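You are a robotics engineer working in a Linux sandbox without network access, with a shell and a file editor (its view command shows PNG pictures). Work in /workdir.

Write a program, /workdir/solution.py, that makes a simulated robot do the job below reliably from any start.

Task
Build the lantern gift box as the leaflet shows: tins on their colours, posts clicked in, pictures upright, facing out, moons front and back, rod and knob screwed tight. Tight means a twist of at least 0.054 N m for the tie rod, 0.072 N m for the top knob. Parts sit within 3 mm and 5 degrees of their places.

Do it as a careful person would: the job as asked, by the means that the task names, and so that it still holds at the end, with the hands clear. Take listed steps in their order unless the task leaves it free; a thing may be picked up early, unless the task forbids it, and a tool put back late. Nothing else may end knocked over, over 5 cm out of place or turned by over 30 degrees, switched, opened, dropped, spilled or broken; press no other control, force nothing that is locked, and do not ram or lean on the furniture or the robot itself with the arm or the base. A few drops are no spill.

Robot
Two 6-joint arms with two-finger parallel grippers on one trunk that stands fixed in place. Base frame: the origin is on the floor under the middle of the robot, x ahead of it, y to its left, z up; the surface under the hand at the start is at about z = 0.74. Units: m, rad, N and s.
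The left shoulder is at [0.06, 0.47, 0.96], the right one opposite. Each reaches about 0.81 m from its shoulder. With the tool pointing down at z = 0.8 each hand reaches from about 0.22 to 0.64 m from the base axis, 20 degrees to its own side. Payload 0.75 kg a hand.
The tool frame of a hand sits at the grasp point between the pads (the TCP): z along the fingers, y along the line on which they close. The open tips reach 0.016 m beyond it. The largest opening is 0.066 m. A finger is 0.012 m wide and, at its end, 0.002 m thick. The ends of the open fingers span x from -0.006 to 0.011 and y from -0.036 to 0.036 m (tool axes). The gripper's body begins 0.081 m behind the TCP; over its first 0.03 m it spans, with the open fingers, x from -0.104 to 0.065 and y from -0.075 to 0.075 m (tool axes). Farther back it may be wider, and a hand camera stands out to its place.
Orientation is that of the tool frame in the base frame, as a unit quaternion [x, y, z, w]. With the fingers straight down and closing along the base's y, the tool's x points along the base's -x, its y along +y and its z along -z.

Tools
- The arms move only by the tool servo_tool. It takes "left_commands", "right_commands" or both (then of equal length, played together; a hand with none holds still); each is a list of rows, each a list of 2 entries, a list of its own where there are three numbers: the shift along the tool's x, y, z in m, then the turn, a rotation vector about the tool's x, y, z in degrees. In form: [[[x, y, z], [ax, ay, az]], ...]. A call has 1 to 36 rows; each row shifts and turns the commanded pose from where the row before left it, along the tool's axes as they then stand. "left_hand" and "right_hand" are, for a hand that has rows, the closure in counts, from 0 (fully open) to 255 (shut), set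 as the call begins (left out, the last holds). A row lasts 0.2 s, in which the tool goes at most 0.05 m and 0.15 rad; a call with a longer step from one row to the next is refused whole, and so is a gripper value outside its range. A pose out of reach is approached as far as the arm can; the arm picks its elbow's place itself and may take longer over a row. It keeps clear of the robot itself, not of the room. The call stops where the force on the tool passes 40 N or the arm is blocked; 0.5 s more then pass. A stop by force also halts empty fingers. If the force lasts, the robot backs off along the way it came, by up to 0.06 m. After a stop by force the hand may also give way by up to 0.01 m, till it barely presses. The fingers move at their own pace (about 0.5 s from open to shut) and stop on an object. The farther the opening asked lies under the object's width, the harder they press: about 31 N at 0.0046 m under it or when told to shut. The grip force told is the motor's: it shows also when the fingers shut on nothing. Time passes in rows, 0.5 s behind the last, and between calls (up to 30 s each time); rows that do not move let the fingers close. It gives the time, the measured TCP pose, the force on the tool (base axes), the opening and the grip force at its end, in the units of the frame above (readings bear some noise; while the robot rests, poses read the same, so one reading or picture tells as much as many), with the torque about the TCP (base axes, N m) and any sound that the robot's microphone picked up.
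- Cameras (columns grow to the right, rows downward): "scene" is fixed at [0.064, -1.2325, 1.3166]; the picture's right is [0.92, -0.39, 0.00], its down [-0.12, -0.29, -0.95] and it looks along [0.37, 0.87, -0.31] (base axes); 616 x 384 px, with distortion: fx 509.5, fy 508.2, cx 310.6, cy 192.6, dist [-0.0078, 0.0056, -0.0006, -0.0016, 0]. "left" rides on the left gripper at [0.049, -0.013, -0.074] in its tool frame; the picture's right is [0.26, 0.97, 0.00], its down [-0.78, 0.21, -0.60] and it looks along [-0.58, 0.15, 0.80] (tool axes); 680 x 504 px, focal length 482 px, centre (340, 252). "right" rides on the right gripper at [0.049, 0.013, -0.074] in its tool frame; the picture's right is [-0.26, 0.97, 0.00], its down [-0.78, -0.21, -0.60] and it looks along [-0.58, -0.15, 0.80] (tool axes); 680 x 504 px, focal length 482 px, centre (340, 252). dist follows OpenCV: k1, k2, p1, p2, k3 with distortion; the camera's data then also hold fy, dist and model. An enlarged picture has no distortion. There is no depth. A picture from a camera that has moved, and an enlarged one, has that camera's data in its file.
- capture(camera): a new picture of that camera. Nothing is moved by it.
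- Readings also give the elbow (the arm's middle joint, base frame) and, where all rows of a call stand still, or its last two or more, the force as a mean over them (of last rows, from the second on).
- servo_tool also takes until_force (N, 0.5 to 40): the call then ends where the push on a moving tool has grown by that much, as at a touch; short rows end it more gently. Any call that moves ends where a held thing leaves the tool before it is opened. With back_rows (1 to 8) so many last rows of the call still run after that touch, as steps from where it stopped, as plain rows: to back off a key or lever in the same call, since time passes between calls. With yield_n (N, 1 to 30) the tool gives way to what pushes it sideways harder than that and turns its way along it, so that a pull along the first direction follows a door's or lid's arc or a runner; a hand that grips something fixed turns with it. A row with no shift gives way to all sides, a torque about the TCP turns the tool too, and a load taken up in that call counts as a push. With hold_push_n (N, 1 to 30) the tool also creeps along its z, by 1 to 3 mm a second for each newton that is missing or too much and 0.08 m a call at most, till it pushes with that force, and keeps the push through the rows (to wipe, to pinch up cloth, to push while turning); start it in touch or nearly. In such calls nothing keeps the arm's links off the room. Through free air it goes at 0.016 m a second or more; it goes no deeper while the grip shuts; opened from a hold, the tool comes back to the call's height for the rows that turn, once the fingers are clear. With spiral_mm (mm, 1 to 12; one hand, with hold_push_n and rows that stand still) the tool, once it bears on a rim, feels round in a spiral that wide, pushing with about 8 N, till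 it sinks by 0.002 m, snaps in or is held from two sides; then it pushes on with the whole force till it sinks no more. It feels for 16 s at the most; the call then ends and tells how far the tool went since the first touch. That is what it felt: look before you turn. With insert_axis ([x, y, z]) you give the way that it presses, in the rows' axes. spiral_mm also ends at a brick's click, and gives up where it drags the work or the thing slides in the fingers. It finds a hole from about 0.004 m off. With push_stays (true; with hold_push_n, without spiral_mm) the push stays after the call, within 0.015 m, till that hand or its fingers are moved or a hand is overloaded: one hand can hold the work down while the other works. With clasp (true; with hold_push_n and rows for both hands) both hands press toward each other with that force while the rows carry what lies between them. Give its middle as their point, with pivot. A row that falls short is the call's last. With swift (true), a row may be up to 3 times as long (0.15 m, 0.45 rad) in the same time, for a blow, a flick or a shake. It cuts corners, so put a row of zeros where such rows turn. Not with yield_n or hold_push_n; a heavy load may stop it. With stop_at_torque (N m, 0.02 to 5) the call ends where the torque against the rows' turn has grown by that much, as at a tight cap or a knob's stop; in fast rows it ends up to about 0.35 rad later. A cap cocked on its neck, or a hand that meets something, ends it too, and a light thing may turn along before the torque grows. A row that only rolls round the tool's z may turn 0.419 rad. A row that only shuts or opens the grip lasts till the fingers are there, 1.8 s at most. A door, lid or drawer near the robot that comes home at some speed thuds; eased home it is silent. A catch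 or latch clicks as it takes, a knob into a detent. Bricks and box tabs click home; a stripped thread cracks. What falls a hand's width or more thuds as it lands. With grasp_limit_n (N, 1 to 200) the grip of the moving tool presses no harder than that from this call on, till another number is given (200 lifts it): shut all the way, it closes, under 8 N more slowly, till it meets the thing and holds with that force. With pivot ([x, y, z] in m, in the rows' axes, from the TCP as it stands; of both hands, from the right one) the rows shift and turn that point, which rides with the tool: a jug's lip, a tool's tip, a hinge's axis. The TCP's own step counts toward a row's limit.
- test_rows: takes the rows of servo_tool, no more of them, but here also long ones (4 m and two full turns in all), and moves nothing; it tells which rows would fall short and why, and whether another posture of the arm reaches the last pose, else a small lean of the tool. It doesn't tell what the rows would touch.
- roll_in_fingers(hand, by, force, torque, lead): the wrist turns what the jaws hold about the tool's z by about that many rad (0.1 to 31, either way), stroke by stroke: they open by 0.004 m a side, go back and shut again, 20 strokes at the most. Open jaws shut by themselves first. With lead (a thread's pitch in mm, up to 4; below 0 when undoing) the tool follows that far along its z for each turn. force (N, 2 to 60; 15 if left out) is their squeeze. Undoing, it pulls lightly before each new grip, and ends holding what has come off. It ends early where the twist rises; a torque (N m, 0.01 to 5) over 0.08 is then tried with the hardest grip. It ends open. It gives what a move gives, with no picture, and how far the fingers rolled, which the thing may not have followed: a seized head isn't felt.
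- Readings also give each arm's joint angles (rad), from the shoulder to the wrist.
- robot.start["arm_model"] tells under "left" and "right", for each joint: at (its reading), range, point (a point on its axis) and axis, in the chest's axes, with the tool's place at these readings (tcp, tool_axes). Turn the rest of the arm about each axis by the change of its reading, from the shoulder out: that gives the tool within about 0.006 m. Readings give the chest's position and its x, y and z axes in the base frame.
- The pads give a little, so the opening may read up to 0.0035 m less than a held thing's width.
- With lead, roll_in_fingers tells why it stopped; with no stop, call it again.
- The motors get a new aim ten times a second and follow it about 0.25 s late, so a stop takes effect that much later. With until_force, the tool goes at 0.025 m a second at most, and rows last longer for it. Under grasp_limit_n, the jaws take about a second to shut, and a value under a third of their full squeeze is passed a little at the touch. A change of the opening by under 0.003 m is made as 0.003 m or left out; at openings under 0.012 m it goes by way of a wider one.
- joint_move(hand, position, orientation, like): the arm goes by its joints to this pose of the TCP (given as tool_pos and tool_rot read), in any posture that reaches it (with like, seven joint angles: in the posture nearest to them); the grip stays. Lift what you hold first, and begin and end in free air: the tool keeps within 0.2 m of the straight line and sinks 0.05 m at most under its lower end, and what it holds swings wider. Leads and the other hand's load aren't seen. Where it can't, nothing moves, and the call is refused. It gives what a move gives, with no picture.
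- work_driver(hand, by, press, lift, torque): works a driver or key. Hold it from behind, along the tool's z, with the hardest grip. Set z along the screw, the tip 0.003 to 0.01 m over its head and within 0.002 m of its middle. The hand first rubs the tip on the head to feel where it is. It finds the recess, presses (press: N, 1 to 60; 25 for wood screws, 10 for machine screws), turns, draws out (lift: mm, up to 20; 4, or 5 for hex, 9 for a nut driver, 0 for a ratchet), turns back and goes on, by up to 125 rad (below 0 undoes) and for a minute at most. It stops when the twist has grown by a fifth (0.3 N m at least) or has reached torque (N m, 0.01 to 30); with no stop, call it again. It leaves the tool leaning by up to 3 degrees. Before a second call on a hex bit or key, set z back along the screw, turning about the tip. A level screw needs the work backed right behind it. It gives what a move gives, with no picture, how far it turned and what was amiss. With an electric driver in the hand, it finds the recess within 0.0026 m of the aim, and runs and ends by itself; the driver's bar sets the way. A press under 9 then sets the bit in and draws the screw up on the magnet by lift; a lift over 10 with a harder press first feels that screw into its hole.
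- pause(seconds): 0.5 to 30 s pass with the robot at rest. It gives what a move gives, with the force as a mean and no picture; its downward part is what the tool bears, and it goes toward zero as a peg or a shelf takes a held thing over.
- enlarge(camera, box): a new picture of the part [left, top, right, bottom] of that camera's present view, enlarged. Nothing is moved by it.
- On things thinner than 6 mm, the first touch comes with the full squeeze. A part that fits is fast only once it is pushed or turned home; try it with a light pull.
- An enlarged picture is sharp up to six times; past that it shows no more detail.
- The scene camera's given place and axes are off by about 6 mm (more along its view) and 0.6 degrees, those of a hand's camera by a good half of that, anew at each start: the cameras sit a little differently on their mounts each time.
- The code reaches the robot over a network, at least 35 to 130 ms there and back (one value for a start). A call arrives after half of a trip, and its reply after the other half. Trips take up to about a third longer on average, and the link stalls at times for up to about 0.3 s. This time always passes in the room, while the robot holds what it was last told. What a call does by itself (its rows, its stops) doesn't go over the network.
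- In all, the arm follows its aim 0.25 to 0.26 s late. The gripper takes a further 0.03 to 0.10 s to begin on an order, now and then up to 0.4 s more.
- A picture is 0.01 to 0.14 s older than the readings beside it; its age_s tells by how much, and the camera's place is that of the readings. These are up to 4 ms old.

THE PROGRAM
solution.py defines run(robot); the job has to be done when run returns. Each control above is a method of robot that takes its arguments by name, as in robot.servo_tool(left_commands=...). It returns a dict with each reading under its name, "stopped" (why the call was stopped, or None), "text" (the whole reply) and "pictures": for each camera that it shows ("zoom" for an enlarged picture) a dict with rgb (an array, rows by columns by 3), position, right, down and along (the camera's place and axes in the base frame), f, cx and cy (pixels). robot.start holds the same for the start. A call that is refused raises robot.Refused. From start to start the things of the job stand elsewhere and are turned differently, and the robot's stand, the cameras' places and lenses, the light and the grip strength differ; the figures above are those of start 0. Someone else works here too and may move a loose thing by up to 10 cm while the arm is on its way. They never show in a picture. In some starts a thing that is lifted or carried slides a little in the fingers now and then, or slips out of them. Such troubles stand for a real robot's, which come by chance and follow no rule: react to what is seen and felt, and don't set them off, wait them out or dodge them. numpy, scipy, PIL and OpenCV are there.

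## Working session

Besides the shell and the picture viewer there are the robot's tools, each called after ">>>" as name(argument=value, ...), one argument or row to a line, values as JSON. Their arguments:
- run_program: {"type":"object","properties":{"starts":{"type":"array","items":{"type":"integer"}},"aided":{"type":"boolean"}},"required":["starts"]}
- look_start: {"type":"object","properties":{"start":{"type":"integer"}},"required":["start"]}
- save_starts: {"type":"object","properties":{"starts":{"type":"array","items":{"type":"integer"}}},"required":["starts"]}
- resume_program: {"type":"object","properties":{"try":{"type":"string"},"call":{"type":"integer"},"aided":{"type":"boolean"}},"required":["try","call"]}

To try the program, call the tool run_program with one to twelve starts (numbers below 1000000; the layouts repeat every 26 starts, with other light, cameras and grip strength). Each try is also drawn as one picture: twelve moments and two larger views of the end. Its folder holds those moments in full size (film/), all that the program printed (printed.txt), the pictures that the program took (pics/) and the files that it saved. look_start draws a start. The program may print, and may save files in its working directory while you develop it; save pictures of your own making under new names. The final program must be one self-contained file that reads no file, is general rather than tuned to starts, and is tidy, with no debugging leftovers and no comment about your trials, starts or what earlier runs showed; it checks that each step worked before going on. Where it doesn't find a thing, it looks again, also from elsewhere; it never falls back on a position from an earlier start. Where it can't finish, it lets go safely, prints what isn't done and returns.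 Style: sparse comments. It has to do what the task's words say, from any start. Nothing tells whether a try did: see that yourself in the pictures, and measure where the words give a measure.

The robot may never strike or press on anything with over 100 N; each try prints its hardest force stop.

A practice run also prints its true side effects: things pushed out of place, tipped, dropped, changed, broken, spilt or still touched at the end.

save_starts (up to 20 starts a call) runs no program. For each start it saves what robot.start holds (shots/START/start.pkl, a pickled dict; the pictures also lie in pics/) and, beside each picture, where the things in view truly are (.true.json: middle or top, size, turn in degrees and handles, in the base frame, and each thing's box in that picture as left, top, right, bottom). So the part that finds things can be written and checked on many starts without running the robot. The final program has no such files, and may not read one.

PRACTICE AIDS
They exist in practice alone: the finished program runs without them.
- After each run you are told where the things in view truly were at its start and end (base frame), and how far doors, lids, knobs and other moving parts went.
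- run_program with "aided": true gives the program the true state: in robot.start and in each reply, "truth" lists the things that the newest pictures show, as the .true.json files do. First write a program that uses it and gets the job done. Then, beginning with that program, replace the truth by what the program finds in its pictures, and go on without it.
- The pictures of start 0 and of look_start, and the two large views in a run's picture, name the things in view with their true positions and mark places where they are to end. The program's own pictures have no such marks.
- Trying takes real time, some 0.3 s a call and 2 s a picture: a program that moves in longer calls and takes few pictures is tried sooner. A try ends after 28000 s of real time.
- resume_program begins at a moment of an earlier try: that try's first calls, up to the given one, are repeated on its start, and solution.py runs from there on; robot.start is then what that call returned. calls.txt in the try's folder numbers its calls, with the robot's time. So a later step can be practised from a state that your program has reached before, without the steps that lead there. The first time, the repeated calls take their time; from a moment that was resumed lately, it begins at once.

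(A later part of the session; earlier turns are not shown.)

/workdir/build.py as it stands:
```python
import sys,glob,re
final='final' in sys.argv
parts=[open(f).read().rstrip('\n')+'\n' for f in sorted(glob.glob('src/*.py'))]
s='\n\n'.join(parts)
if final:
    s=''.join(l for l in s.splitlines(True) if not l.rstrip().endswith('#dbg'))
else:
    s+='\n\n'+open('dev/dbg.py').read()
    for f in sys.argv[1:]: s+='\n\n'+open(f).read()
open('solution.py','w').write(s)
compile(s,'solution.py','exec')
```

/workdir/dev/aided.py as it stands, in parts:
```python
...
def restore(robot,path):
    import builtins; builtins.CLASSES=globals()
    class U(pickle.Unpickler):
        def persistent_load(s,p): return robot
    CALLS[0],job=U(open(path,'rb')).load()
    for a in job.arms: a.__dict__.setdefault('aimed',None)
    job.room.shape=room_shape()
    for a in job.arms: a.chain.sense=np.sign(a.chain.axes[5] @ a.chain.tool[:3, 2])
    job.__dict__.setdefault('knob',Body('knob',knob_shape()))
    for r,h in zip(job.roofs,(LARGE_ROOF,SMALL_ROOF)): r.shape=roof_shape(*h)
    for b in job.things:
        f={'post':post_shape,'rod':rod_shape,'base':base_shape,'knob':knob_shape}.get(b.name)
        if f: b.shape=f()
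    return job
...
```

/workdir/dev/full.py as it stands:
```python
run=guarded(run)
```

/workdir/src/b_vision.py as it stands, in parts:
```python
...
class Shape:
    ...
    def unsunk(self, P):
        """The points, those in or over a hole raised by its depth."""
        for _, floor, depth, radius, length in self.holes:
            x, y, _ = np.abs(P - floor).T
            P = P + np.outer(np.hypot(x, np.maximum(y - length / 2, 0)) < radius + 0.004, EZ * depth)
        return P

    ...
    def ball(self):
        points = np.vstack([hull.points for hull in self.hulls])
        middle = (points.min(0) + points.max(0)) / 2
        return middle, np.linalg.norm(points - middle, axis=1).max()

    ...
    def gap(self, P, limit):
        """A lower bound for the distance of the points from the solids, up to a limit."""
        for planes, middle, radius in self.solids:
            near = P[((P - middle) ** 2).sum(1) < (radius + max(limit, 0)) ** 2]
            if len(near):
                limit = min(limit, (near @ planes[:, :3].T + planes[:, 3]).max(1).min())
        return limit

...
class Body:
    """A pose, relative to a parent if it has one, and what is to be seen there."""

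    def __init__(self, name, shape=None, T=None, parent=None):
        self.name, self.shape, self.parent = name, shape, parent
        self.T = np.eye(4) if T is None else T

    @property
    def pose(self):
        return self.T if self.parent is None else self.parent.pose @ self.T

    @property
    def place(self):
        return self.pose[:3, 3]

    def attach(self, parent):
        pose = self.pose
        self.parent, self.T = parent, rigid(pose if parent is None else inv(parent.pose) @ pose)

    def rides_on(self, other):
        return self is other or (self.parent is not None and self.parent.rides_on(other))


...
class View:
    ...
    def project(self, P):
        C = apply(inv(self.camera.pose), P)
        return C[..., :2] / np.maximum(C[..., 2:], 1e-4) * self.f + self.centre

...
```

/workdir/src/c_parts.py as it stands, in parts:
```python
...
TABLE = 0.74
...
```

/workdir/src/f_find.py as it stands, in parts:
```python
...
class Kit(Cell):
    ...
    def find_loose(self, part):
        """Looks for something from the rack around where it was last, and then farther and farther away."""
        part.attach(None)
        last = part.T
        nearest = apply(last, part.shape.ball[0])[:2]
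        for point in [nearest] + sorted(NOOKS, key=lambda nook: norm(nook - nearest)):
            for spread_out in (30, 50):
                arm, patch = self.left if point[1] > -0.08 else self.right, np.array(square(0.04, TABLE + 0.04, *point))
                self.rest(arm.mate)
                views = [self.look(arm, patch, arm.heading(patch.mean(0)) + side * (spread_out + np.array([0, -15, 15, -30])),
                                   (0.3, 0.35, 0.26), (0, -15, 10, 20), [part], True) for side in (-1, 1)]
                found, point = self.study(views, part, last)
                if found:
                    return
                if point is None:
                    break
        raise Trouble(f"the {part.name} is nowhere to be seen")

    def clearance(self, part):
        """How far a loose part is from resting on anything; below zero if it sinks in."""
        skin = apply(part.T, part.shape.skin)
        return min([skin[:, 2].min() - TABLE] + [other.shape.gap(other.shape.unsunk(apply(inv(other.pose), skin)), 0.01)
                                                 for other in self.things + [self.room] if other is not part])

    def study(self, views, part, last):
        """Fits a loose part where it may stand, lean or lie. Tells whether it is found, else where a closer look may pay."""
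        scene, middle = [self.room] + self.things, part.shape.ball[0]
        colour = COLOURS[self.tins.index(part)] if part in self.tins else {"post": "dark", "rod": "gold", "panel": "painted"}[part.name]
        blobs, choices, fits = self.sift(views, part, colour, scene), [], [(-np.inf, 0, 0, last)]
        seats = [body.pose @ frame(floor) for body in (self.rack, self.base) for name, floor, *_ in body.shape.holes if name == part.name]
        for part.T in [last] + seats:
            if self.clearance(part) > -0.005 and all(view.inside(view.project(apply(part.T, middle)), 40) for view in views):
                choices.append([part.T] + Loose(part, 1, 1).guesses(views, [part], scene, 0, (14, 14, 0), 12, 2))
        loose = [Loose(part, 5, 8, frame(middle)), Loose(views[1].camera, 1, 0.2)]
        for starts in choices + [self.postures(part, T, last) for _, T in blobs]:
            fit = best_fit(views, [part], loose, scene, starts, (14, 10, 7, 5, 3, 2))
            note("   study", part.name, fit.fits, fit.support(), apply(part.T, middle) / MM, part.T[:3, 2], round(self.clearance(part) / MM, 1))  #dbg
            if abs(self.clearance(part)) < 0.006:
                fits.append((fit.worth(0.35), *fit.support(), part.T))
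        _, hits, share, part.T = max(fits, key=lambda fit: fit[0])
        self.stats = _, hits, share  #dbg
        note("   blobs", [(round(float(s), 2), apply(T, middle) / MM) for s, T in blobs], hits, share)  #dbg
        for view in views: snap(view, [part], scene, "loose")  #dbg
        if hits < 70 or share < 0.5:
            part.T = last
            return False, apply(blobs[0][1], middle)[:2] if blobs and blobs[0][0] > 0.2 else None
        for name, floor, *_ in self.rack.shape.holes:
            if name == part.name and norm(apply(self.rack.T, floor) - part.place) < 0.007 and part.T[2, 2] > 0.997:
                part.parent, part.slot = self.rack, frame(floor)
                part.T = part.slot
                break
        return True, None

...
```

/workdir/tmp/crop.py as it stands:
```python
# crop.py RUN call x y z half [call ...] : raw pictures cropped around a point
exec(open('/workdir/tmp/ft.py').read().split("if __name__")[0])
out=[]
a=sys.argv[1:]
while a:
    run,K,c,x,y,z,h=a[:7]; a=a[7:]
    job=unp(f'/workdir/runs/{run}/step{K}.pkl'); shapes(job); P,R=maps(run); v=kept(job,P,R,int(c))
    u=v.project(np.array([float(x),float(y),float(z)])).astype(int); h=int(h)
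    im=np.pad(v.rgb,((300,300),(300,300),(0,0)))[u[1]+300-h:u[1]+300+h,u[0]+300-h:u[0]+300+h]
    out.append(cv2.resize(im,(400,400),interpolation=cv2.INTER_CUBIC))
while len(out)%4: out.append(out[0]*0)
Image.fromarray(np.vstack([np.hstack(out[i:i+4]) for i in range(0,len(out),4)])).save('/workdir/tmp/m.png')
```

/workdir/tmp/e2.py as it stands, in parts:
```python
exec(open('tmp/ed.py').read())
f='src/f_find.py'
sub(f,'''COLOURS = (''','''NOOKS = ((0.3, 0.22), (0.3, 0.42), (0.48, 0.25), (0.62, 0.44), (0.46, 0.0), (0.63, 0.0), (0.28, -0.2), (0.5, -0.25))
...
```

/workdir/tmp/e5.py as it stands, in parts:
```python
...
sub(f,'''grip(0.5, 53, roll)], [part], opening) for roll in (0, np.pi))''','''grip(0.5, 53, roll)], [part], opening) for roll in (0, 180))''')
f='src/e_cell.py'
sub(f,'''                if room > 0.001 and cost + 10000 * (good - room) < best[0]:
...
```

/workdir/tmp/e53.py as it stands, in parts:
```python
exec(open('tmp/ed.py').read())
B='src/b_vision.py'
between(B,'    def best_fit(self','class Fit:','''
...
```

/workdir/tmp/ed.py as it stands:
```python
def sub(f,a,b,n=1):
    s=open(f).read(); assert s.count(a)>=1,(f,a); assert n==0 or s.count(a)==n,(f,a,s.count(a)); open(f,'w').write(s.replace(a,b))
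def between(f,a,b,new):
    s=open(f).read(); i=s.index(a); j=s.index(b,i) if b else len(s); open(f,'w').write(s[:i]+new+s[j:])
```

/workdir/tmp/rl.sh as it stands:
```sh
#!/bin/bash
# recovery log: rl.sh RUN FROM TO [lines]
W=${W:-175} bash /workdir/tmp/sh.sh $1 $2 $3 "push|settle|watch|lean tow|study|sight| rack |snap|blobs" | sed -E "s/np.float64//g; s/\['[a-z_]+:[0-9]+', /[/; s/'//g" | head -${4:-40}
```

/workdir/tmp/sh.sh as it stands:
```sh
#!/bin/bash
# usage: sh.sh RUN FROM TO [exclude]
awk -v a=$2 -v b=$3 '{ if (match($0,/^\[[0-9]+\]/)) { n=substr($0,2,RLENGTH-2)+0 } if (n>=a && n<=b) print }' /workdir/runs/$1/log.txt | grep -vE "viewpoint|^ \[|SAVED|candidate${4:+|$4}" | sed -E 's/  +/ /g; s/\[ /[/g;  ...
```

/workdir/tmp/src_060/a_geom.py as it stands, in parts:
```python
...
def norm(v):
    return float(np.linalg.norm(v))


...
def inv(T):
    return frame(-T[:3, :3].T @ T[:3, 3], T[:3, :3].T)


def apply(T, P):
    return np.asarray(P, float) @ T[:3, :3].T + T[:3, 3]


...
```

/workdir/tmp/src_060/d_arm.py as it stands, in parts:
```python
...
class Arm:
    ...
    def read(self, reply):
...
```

```bash
cd /workdir && echo "Shape.holes=()" >> dev/dbg.py && sed -i "s/f={'post':post_shape,'rod':rod_shape,'base':base_shape,'knob':knob_shape}/f={'post':post_shape,'rod':rod_shape,'base':base_shape,'knob':knob_shape,'rack':rack_shape}/" dev/aided.py && python build.py dev/aided.py dev/full.py && (python tmp/fall.py 060_start{22,1,3,7,12,27} > tmp/o1.txt 2>&1 &) ; python tmp/fall.py 060_start{6,28,24,0,2,9} > tmp/o2.txt 2>&1; sleep 20; cat tmp/o1.txt tmp/o2.txt | cut -c1-150
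```

```text
22 106 tin was Fals now True [  7.49 261.     0.74] err [-3. -2. -0.] [-0. -0.  1.] rack  1
22 110 tin was Fals now True [  7.43 251.     0.73] err [-3. -2. -0.] [-0. -0.  1.] rack  1
1 84 tin was Fals now True [  7.4  254.     0.73] err [-5.  3. -0.] [-0. -0.  1.] rack  1
1 88 tin was Fals now True [  7.23 249.     0.74] err [-5.  3. -0.] [-0. -0.  1.] rack  1
1 517 tin was Fals now False [  4.13 171.     0.49] err [0.26 0.05] [-0. -0.  1.] None  1
1 521 tin was Fals now True [  6.74 253.     0.71] err [-1.  1.  2.] [0.13 0.38 0.91] None 0.7 1
3 83 tin was True now False [  0.64 123.     0.32] err [0.46 0.33] [ 0. -0.  1.] None  1
3 144 tin was Fals now False [-inf   0.   0.] err [0.3  0.03] [ 0. -0.  1.] None  1
7 85 tin was Fals now True [  8.03 273.     0.77] err [-4.  5.  0.] [-0.  0.  1.] rack  1
7 89 tin was Fals now True [  6.94 248.     0.69] err [-4.  5.  0.] [-0.  0.  1.] rack  1
12 91 tin was Fals now True [  6.99 231.     0.75] err [  7. -69.  -0.] [ 0. -0.  1.] rack  1
12 95 tin was Fals now True [  8.03 278.     0.78] err [ 4. -1. -0.] [ 0. -0.  1.] rack  1
12 578 tin was True now True [  9.21 338.     0.87] err [ 5. -2.  3.] [ 0.76 -0.64 -0.02] None 2.5 2
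12 666 tin was True now True [  8.95 220.     0.97] err [186.  -4.   7.] [-0. -0.  1.] rack  2
12 739 tin was Fals now True [  8.48 217.     0.85] err [ 5. -2.  0.] [ 0.21 -0.    0.98] None -0.8 2
12 743 tin was Fals now True [  7.93 240.     0.79] err [ 6. -3.  1.] [0.2  0.   0.98] None -0.6 2
27 110 tin was Fals now True [  5.41 195.     0.62] err [  1. -65.  -0.] [ 0. -0.  1.] rack  2
27 114 tin was Fals now True [  6.44 222.     0.73] err [  1. -65.  -0.] [ 0. -0.  1.] rack  1
6 87 tin was True now True [  8.22 277.     0.82] err [-1. -4.  2.] [ 0.69 -0.72 -0.01] None 0.9 1
6 176 tin was True now True [  6.43 204.     0.71] err [  1. -70.  -0.] [0. 0. 1.] rack  2
6 188 tin was Fals now True [  7.19 196.     0.83] err [  1. -70.  -0.] [0. 0. 1.] rack  1
6 476 tin was True now True [  6.54 133.     0.9 ] err [-159.   13.   24.] [-0. -0.  1.] None -0.8 2
6 595 post was Fals now True [  5.67 318.     0.82] err [-92. -32.  -8.] [-0.  0.  1.] None -2.0 2
6 599 post was True now True [  5.71 326.     0.83] err [-93. -33.  -8.] [0. 0. 1.] None -2.3 2
6 725 rod was True now False [ 0.7  73.    0.39] err [0.29 0.15] [0. 0. 1.] None  1
6 738 rod was True now False [ 0.35 63.    0.26] err [0.22 0.08] [0. 0. 1.] None  1
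28 111 tin was Fals now True [ 10.6 397.    0.9] err [ 4.  2. -1.] [-0.7   0.64  0.31] None 0.7 2
28 115 tin was Fals now False [  2.95 193.     0.44] err [ 0.29 -0.01] [ 0. -0.  1.] None  2
28 304 tin was Fals now True [  7.85 209.     0.84] err [  8. -64.  -0.] [-0.  0.  1.] rack  2
28 308 tin was Fals now True [  7.45 217.     0.81] err [  8. -64.  -0.] [-0.  0.  1.] rack  1
28 768 tin was Fals now True [  9.24 297.     0.91] err [4. 1. 1.] [-0.17 -0.24  0.96] None -0.6 2
28 772 tin was Fals now True [  8.39 265.     0.95] err [3. 2. 1.] [-0.17 -0.24  0.96] None -0.0 2
24 117 tin was Fals now False [  0.81 131.     0.3 ] err [0.26 0.02] [0. 0. 1.] None  2
24 121 tin was Fals now False [ -0.42 104.     0.24] err [0.26 0.02] [0. 0. 1.] None  2
24 353 tin was True now True [  6.62 187.     0.82] err [-205.   -1.   40.] [-0.01 -0.01  1.  ] None -1.2 2
24 418 tin was True now True [ 10.43 383.     0.94] err [1. 3. 2.] [ 0.92 -0.4  -0.  ] None 1.3 2
24 490 post was Fals now True [  5.79 316.     0.74] err [-17.  53.  -1.] [-0.  0.  1.] rack  2
24 494 post was True now True [  7.09 354.     0.9 ] err [ 2.  3. -1.] [0.19 0.02 0.98] None -0.4 2
0 79 tin was Fals now False [-0.31  2.    0.11] err [ 0.42 -0.18] [ 0. -0.  1.] None  1
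0 84 tin was Fals now False [-0.66 61.    0.22] err [ 0.41 -0.19] [ 0. -0.  1.] None  1
0 167 tin was True now True [  7.32 214.     0.82] err [-22.  38.  12.] [-0. -0.  1.] rack  2
0 187 tin was True now True [  7.35 228.     0.77] err [-23.  35.  12.] [-0. -0.  1.] rack  2
0 288 tin was Fals now False [-inf   0.   0.] err [0.5  0.06] [0. 0. 1.] None  2
0 292 tin was Fals now True [  6.13 248.     0.63] err [1. 0. 4.] [-0.01  0.   -1.  ] None 4.1 1
2 91 tin was Fals now False [ 0.89 93.    0.4 ] err [ 0.3  -0.01] [ 0. -0.  1.] None  2
2 95 tin was True now True [  5.45 165.     0.78] err [2. 5. 6.] [-0.36  0.93  0.  ] None 1.9 2
2 179 tin was Fals now True [  7.47 211.     0.82] err [  9. -62.  -0.] [ 0. -0.  1.] rack  2
2 183 tin was Fals now True [  7.01 235.     0.71] err [ 2.  6. -0.] [ 0. -0.  1.] rack  1
2 241 tin was Fals now True [  7.57 269.     0.76] err [ 1.  5. -0.] [ 0. -0.  1.] rack  2
2 245 tin was Fals now True [  7.16 189.     0.91] err [  15. -130.   -0.] [ 0. -0.  1.] rack  2
2 373 post was Fals now True [  4.31 206.     0.85] err [ 4.  2. -0.] [ 0. -0.  1.] None -1.6 2
2 377 post was True now True [  5.12 287.     0.98] err [ -9. -62.  81.] [0. 0. 1.] None -1.4 2
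9 108 tin was True now True [  9.04 262.     0.9 ] err [53. -1. 39.] [ 0. -0.  1.] rack  1
9 136 tin was True now True [  9.52 357.     0.89] err [-9.  4.  2.] [ 0.89  0.46 -0.02] None 0.9 1
9 228 tin was True now True [  9.   242.     0.94] err [163.  35.  39.] [ 0. -0.  1.] rack  1
9 379 post was Fals now True [  7.01 301.     0.85] err [-6.  7.  0.] [-0. -0.  1.] rack  2
9 383 post was True now True [  6.77 317.     0.79] err [-6.  7.  0.] [-0. -0.  1.] rack  2
9 504 post was Fals now False [ 0.66 31.    0.18] err [0.42 0.13] [0. 0. 1.] None  2
9 508 post was Fals now True [  5.01 219.     0.9 ] err [-89. -59.  54.] [-0.  0.  1.] None -1.5 2
9 601 rod was Fals now False [ 1.02 28.    0.38] err [ 0.43 -0.26] [ 0. -0.  1.] None  1
9 606 rod was Fals now False [ 0.99 47.    0.25] err [ 0.44 -0.29] [ 0. -0.  1.] None  1
```

```bash
cd /workdir && cat > tmp/e1.py <<'E'
exec(open('/workdir/tmp/ed.py').read())
F='src/f_find.py'
between(F,'    def clearance(self, part):','    def study(','''    def clearance(self, part):
        """How far a loose part is from resting on anything; below zero if it sinks in."""
        skin, others = apply(part.T, part.shape.skin), [other for other in self.things + [self.room] if other is not part]
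        if any(norm(other.middle - part.middle) < 0.012 for other in others):
            return -np.inf
        return min([skin[:, 2].min() - TABLE] + [other.shape.gap(other.shape.unsunk(apply(inv(other.pose), skin)), 0.01) for other in others])

''')
sub(F,"view.project(apply(part.T, middle)), 40)","view.project(part.middle), 40)")
sub(F,"nearest = apply(last, part.shape.ball[0])[:2]","nearest = part.middle[:2]")
F='src/b_vision.py'
sub(F,'''    def attach(self, parent):''','''    @property
    def middle(self):
        return apply(self.pose, self.shape.ball[0])

    def attach(self, parent):''')
F='src/e_cell.py'
E
python tmp/e1.py && python build.py dev/aided.py dev/full.py && (python tmp/fall.py 060_start{22,1,3,7,12,27} > tmp/o1.txt 2>&1 &) ; python tmp/fall.py 060_start{6,28,24,0,2,9} > tmp/o2.txt 2>&1; sleep 5; cat tmp/o1.txt tmp/o2.txt | cut -c1-150
```

```text
22 106 tin was Fals now True [  7.49 261.     0.74] err [-3. -2. -0.] [-0. -0.  1.] rack  1
22 110 tin was Fals now True [  7.43 251.     0.73] err [-3. -2. -0.] [-0. -0.  1.] rack  1
1 84 tin was Fals now True [  7.4  254.     0.73] err [-5.  3. -0.] [-0. -0.  1.] rack  1
1 88 tin was Fals now True [  7.23 249.     0.74] err [-5.  3. -0.] [-0. -0.  1.] rack  1
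1 517 tin was Fals now False [  4.13 171.     0.49] err [0.26 0.05] [-0. -0.  1.] None  1
1 521 tin was Fals now True [  6.74 253.     0.71] err [-1.  1.  2.] [0.13 0.38 0.91] None 0.7 1
3 83 tin was True now False [  0.64 123.     0.32] err [0.46 0.33] [ 0. -0.  1.] None  1
3 144 tin was Fals now False [-inf   0.   0.] err [0.3  0.03] [ 0. -0.  1.] None  1
7 85 tin was Fals now True [  8.03 273.     0.77] err [-4.  5.  0.] [-0.  0.  1.] rack  1
7 89 tin was Fals now True [  6.94 248.     0.69] err [-4.  5.  0.] [-0.  0.  1.] rack  1
12 91 tin was Fals now True [  6.31 229.     0.65] err [ 4. -1. -0.] [ 0. -0.  1.] rack  1
12 95 tin was Fals now True [  8.03 278.     0.78] err [ 4. -1. -0.] [ 0. -0.  1.] rack  1
12 578 tin was True now True [  9.21 338.     0.87] err [ 5. -2.  3.] [ 0.76 -0.64 -0.02] None 2.5 1
12 666 tin was True now True [  8.19 381.     0.88] err [ 5. -1.  1.] [-0.56  0.83 -0.01] None -1.3 1
12 739 tin was Fals now True [  8.48 217.     0.85] err [ 5. -2.  0.] [ 0.21 -0.    0.98] None -0.8 1
12 743 tin was Fals now True [  7.93 240.     0.79] err [ 6. -3.  1.] [0.2  0.   0.98] None -0.6 1
27 110 tin was Fals now True [  4.57 203.     0.59] err [-2.  3. -0.] [ 0. -0.  1.] rack  1
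27 114 tin was Fals now True [  4.15 191.     0.55] err [-2.  3. -0.] [ 0. -0.  1.] rack  1
6 87 tin was True now True [  8.22 277.     0.82] err [-1. -4.  2.] [ 0.69 -0.72 -0.01] None 0.9 1
6 176 tin was True now True [  5.82 211.     0.64] err [-2. -2. -0.] [0. 0. 1.] rack  1
6 188 tin was Fals now True [  5.87 212.     0.64] err [-2. -2. -0.] [0. 0. 1.] rack  1
6 476 tin was True now True [  6.38 289.     0.8 ] err [ 1. -4. -1.] [ 0.9  -0.01  0.45] None -0.3 1
6 595 post was Fals now False [  1.   160.     0.42] err [0.44 0.1 ] [0. 0. 1.] None  2
6 599 post was True now True [  4.24 248.     0.68] err [-1. -4.  0.] [-0.  0.  1.] None 0.3 2
6 725 rod was True now False [ 0.7  73.    0.39] err [0.29 0.15] [0. 0. 1.] None  1
6 738 rod was True now False [ 0.35 63.    0.26] err [0.22 0.08] [0. 0. 1.] None  1
28 111 tin was Fals now True [ 10.6 397.    0.9] err [ 4.  2. -1.] [-0.7   0.64  0.31] None 0.7 2
28 115 tin was Fals now False [  2.95 193.     0.44] err [ 0.29 -0.01] [ 0. -0.  1.] None  2
28 304 tin was Fals now True [  5.53 217.     0.62] err [ 1.  3. -0.] [-0.  0.  1.] rack  1
28 308 tin was Fals now True [  6.11 230.     0.66] err [ 1.  3. -0.] [-0.  0.  1.] rack  1
28 768 tin was Fals now True [  9.24 297.     0.91] err [4. 1. 1.] [-0.17 -0.24  0.96] None -0.6 1
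28 772 tin was Fals now True [  8.39 265.     0.95] err [3. 2. 1.] [-0.17 -0.24  0.96] None -0.0 1
24 117 tin was Fals now False [  0.81 131.     0.3 ] err [0.26 0.02] [0. 0. 1.] None  1
24 121 tin was Fals now False [ -0.42 104.     0.24] err [0.26 0.02] [0. 0. 1.] None  1
24 353 tin was True now True [  4.62 158.     0.66] err [1. 6. 4.] [1.   0.04 0.02] None 3.1 1
24 418 tin was True now True [ 10.43 383.     0.94] err [1. 3. 2.] [ 0.92 -0.4  -0.  ] None 1.3 1
24 490 post was Fals now True [  5.23 304.     0.81] err [2. 3. 0.] [0.19 0.02 0.98] None 0.4 2
24 494 post was True now True [  7.09 354.     0.9 ] err [ 2.  3. -1.] [0.19 0.02 0.98] None -0.4 1
0 79 tin was Fals now False [-0.31  2.    0.11] err [ 0.42 -0.18] [ 0. -0.  1.] None  1
0 84 tin was Fals now False [-0.66 61.    0.22] err [ 0.41 -0.19] [ 0. -0.  1.] None  1
0 167 tin was True now False [-inf   0.   0.] err [0.45 0.21] [-0. -0.  1.] None  1
0 187 tin was True now True [  3.41 175.     0.51] err [ 1. -0.  3.] [0.61 0.78 0.13] None 0.5 1
0 288 tin was Fals now False [-inf   0.   0.] err [0.5  0.06] [0. 0. 1.] None  1
0 292 tin was Fals now True [  6.13 248.     0.63] err [1. 0. 4.] [-0.01  0.   -1.  ] None 4.1 1
2 91 tin was Fals now False [ 0.89 93.    0.4 ] err [ 0.3  -0.01] [ 0. -0.  1.] None  2
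2 95 tin was True now True [  5.45 165.     0.78] err [2. 5. 6.] [-0.36  0.93  0.  ] None 1.9 2
2 179 tin was Fals now True [  5.9  221.     0.67] err [ 2.  6. -0.] [ 0. -0.  1.] rack  1
2 183 tin was Fals now True [  7.01 235.     0.71] err [ 2.  6. -0.] [ 0. -0.  1.] rack  1
2 241 tin was Fals now True [  7.57 269.     0.76] err [ 1.  5. -0.] [ 0. -0.  1.] rack  1
2 245 tin was Fals now True [  6.85 256.     0.7 ] err [ 1.  5. -0.] [ 0. -0.  1.] rack  1
2 373 post was Fals now False [  1.13 143.     0.36] err [0.37 0.15] [0. 0. 1.] None  2
2 377 post was True now True [  3.64 293.     0.79] err [17.  8. -0.] [-0.91 -0.4   0.  ] None -0.7 2
9 108 tin was True now True [  8.09 348.     0.87] err [-6.  4.  1.] [-0.05 -1.   -0.02] None 0.3 1
9 136 tin was True now True [  9.52 357.     0.89] err [-9.  4.  2.] [ 0.89  0.46 -0.02] None 0.9 1
9 228 tin was True now True [  7.85 263.     0.9 ] err [-6.  3.  2.] [-1.   -0.03  0.  ] None 1.7 1
9 379 post was Fals now True [  7.01 301.     0.85] err [-6.  7.  0.] [-0. -0.  1.] rack  2
9 383 post was True now True [  6.77 317.     0.79] err [-6.  7.  0.] [-0. -0.  1.] rack  2
9 504 post was Fals now False [ 0.66 31.    0.18] err [0.42 0.13] [0. 0. 1.] None  2
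9 508 post was Fals now True [  2.17 301.     0.73] err [-16.  -7.   1.] [-0.66 -0.75 -0.  ] None -0.4 2
9 601 rod was Fals now False [ 1.02 28.    0.38] err [ 0.43 -0.26] [ 0. -0.  1.] None  1
9 606 rod was Fals now False [ 0.99 47.    0.25] err [ 0.44 -0.29] [ 0. -0.  1.] None  1
```

```bash
cd /workdir && python tmp/crop.py 060_start2 9 375 .37 .14 .75 170  060_start2 9 377 .37 .14 .75 170 060_start9 11 506 .42 .13 .75 170 060_start9 11 508 .42 .13 .75 170 060_start3 4 142 .3 .03 .8 170 060_start3 4 144 .3 .03 .8 170 060_start24 4 115 .26 .02 .8 170 060_start24 4 117 .26 .02 .8 170 060_start0 7 290 .487 .067 .782 170 060_start0 7 292 .487 .067 .782 170 060_start0 5 165 .45 .21 .79 170 060_start0 5 167 .45 .21 .79 170
```

```text
(no output)
```

View /workdir/tmp/m.png

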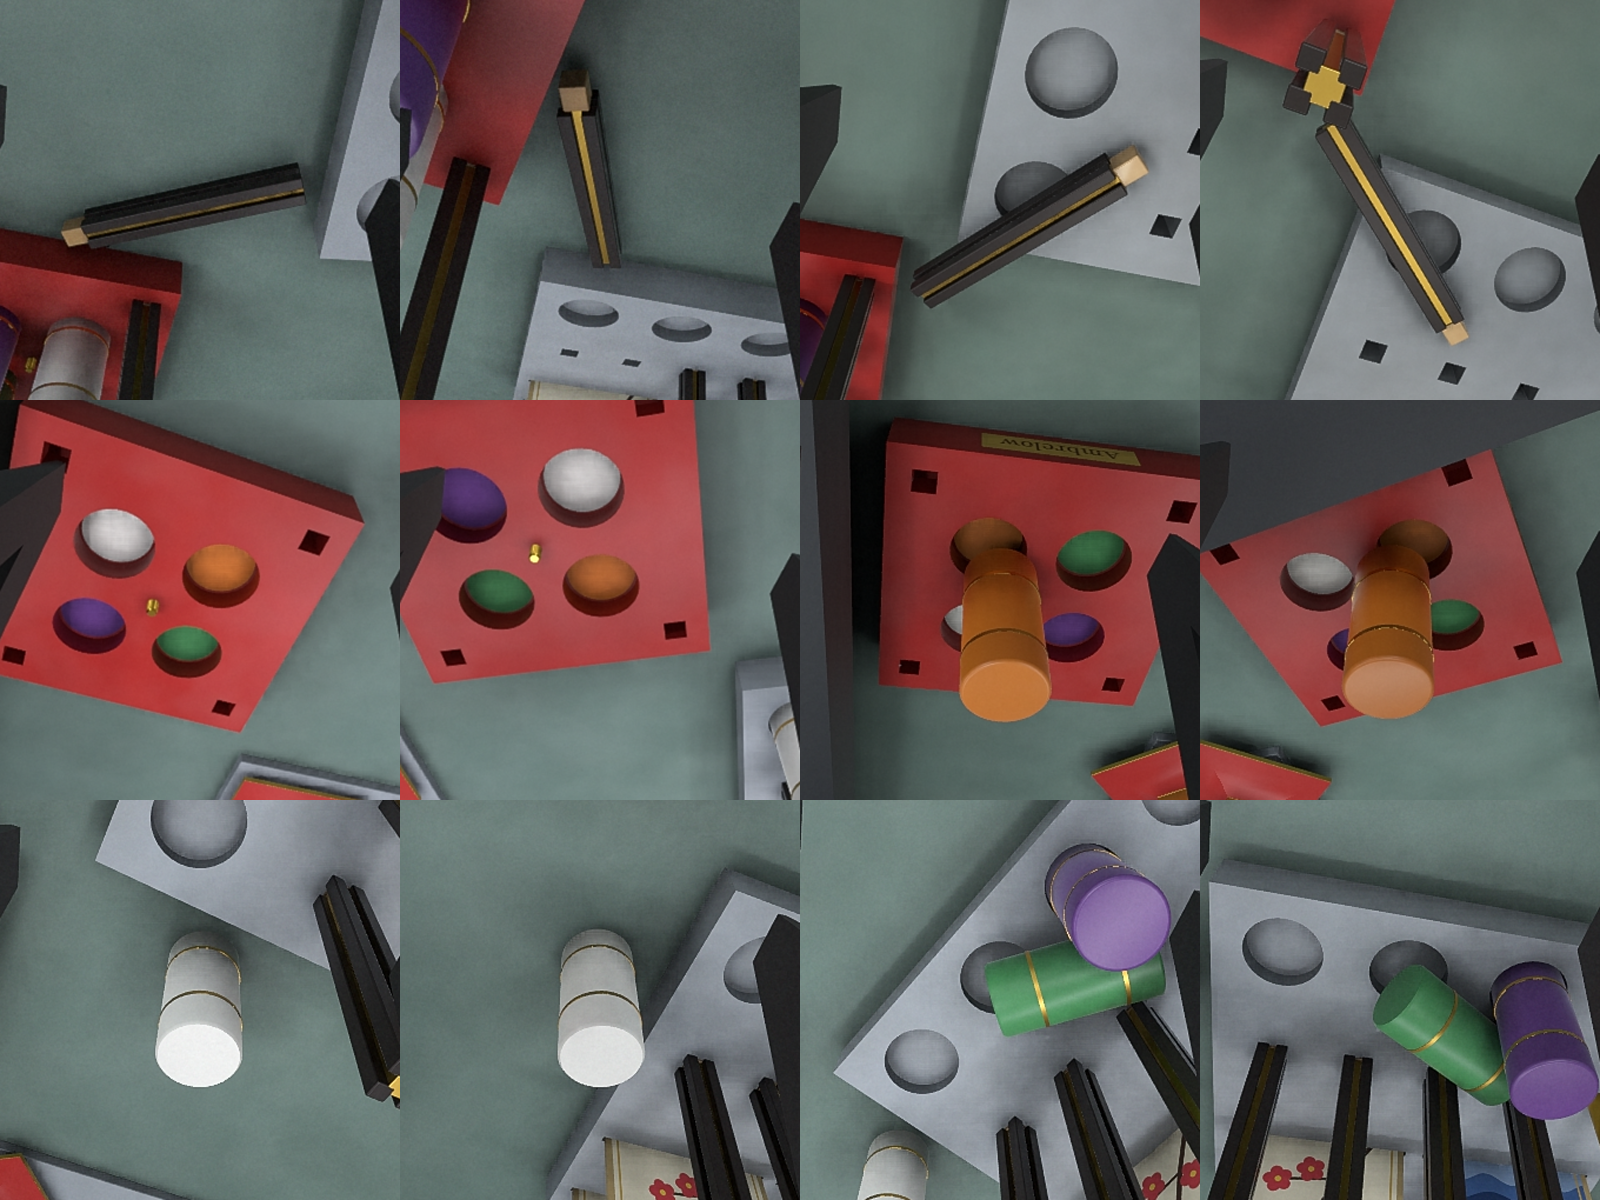

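```bash
cd /workdir && bash tmp/rl.sh 060_start3 83 146 30; grep -a "tea tin" runs/060_start3/log.txt | head -0; bash tmp/rl.sh 060_start0 503 575 30
```

```text
[83] TRUTH (True, None) tea tin [0.48, 0.32, 0.78] -131.0 err [-5.54 -3.81 1.62] axis [0.75 -0.66 -0.02] None
[83] choose tin (190, (6.9), 1668) pick z [0.2 -0.1 -0.97] at [-4.77 -0.28 12.51]
[86] confirm tin (319, 0.89) [0.04 0.2 -0.07 0.27 -0.25 0.01]
[91] gripped 38.4 [-0.47 0.51 -0.19 -0.29 -0.02 0.19]
[101] choose tin (24, 7.0, 3025) pick z [-0.46 -0.26 -0.85] at [-1.73 0. 46.77]
[104] confirm tin (308, 0.81) [-1.53 -5.48 3.15 -0.21 0.03 0. ]
[107] gripped 38.4 [-0.92 -1. -0.16 0.25 -0.22 0.44]
[117] choose tin (-37, 7.0, 157) pick z [0.04 -0.08 -1. ] at [0. 0. 62.]
[120] confirm tin (243, 0.89) [0.13 0.77 1.19 0.21 0.12 0. ]
[127] gripped 38.4 [-0.4 0.16 0.27 -0.01 0.01 0.03]
[129] left servo_tool STOP stopped in row 6 (left hand): the held thing left the tool; the commanded pose is now the measured one 
[129] RETRY the tin slipped from the fingers [lead_in:2121, travel:1246, follow:2661, follow:962, send:938, call:929]
[136] seated tin (19, 0.1) [0.08 0.12 -0.06 -0.03 0.16 0. ] [0.41 0.38 -0.11 -0.06 -0.06 0.01]
[138] seated tin (16, 0.08) [0.08 -0.04 0.07 0. 0.06 -0. ] [0.09 0.14 0.2 0.02 -0. -0.01]
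[144] TRUTH (False, array([0.3 , 0.03])) tea tin [0.45, 0.14, 0.79] -90.0 err [-140.84 -114.96 1.35] axis [0. -0. 1.] None
[503] seated post (163, 0.85) [0.3 0.47 -0.44 0.27 -0.14 -0.44] [-0.71 0.16 -0.38 -0.01 -0. -0.06]
[503] STEP 10 post 3
[503] choose post (68, 7.0, 24) pick z [0. 0.34 -0.94] at [0. 0. 90.]
[506] confirm post (110, 0.67) [0.2 0.43 -0.46 0.01 -0.04 -0.41]
[511] gripped 17.0 [-0.73 0.05 0.11 -0.1 -0.07 -0.05]
[514] DROP post end [0.35 -0.06 0.81]
[516] RETRY the post was dropped on purpose [lead_in:2121, travel:1246, follow:2660]
[523] seated post (18, 0.09) [0.59 0.15 0.14 -0.05 -0.48 -0.02] [0.12 -0.16 0.19 0.01 -0.03 -0.06]
[525] seated post (6, 0.03) [0.08 -0.03 -0.06 0.06 -0. -0.01] [0.11 0.22 0.08 0.01 -0.03 -0.13]
[531] TRUTH (True, None) corner post [0.33, -0.14, 0.76] -101.0 err [-2.28 -15.04 -3.48] axis [0.19 0.96 0.23] None
[531] choose post (24, 7.0, 1453) pick z [-0.07 -0.48 -0.87] at [-8.03 -0. 122.56]
[534] confirm post (180, 0.93) [-0.61 -0.02 -1.88 0.1 0.26 0.08]
[537] gripped 17.0 [0.95 -0.57 0.48 0.14 0.21 -0.19]
[546] choose post (57, 7.0, 20) pick z [0.3 -0.17 -0.94] at [0. 0. 90.]
[549] confirm post (58, 0.39) [-1.67 -0.71 -0.12 0.17 -0.03 0.57]
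[549] RETRY the post isnt where it was [hold:1984, take:1972, grasp:1953, confirm:1620]
[559] TRUTH (True, None) corner post [0.30, 0.28, 0.81] -29.0 err [1.59 -0.51 -0.34] axis [-0. 0. -1.] None
[559] RETRY no way to take the post [hold:1983, stand:2002, turn_up:2036, take:1971, choose:1409]
[561] RETRY no way to take the post [hold:1983, stand:2002, turn_up:2036, take:1971, choose:1409]
[563] RETRY no way to take the post [hold:1983, stand:2002, turn_up:2036, take:1971, choose:1409]
[565] RETRY no way to take the post [hold:1983, stand:2002, turn_up:2036, take:1971, choose:1409]
[567] RETRY no way to take the post [hold:1983, stand:2002, turn_up:2036, take:1971, choose:1409]
[569] RETRY no way to take the post [hold:1983, stand:2002, turn_up:2036, take:1971, choose:1409]
[571] RETRY no way to take the post [hold:1983, stand:2002, turn_up:2036, take:1971, choose:1409]
[573] RETRY no way to take the post [hold:1983, stand:2002, turn_up:2036, take:1971, choose:1409]
[573] OUTCOME post 3 end no way to take the post 70
```

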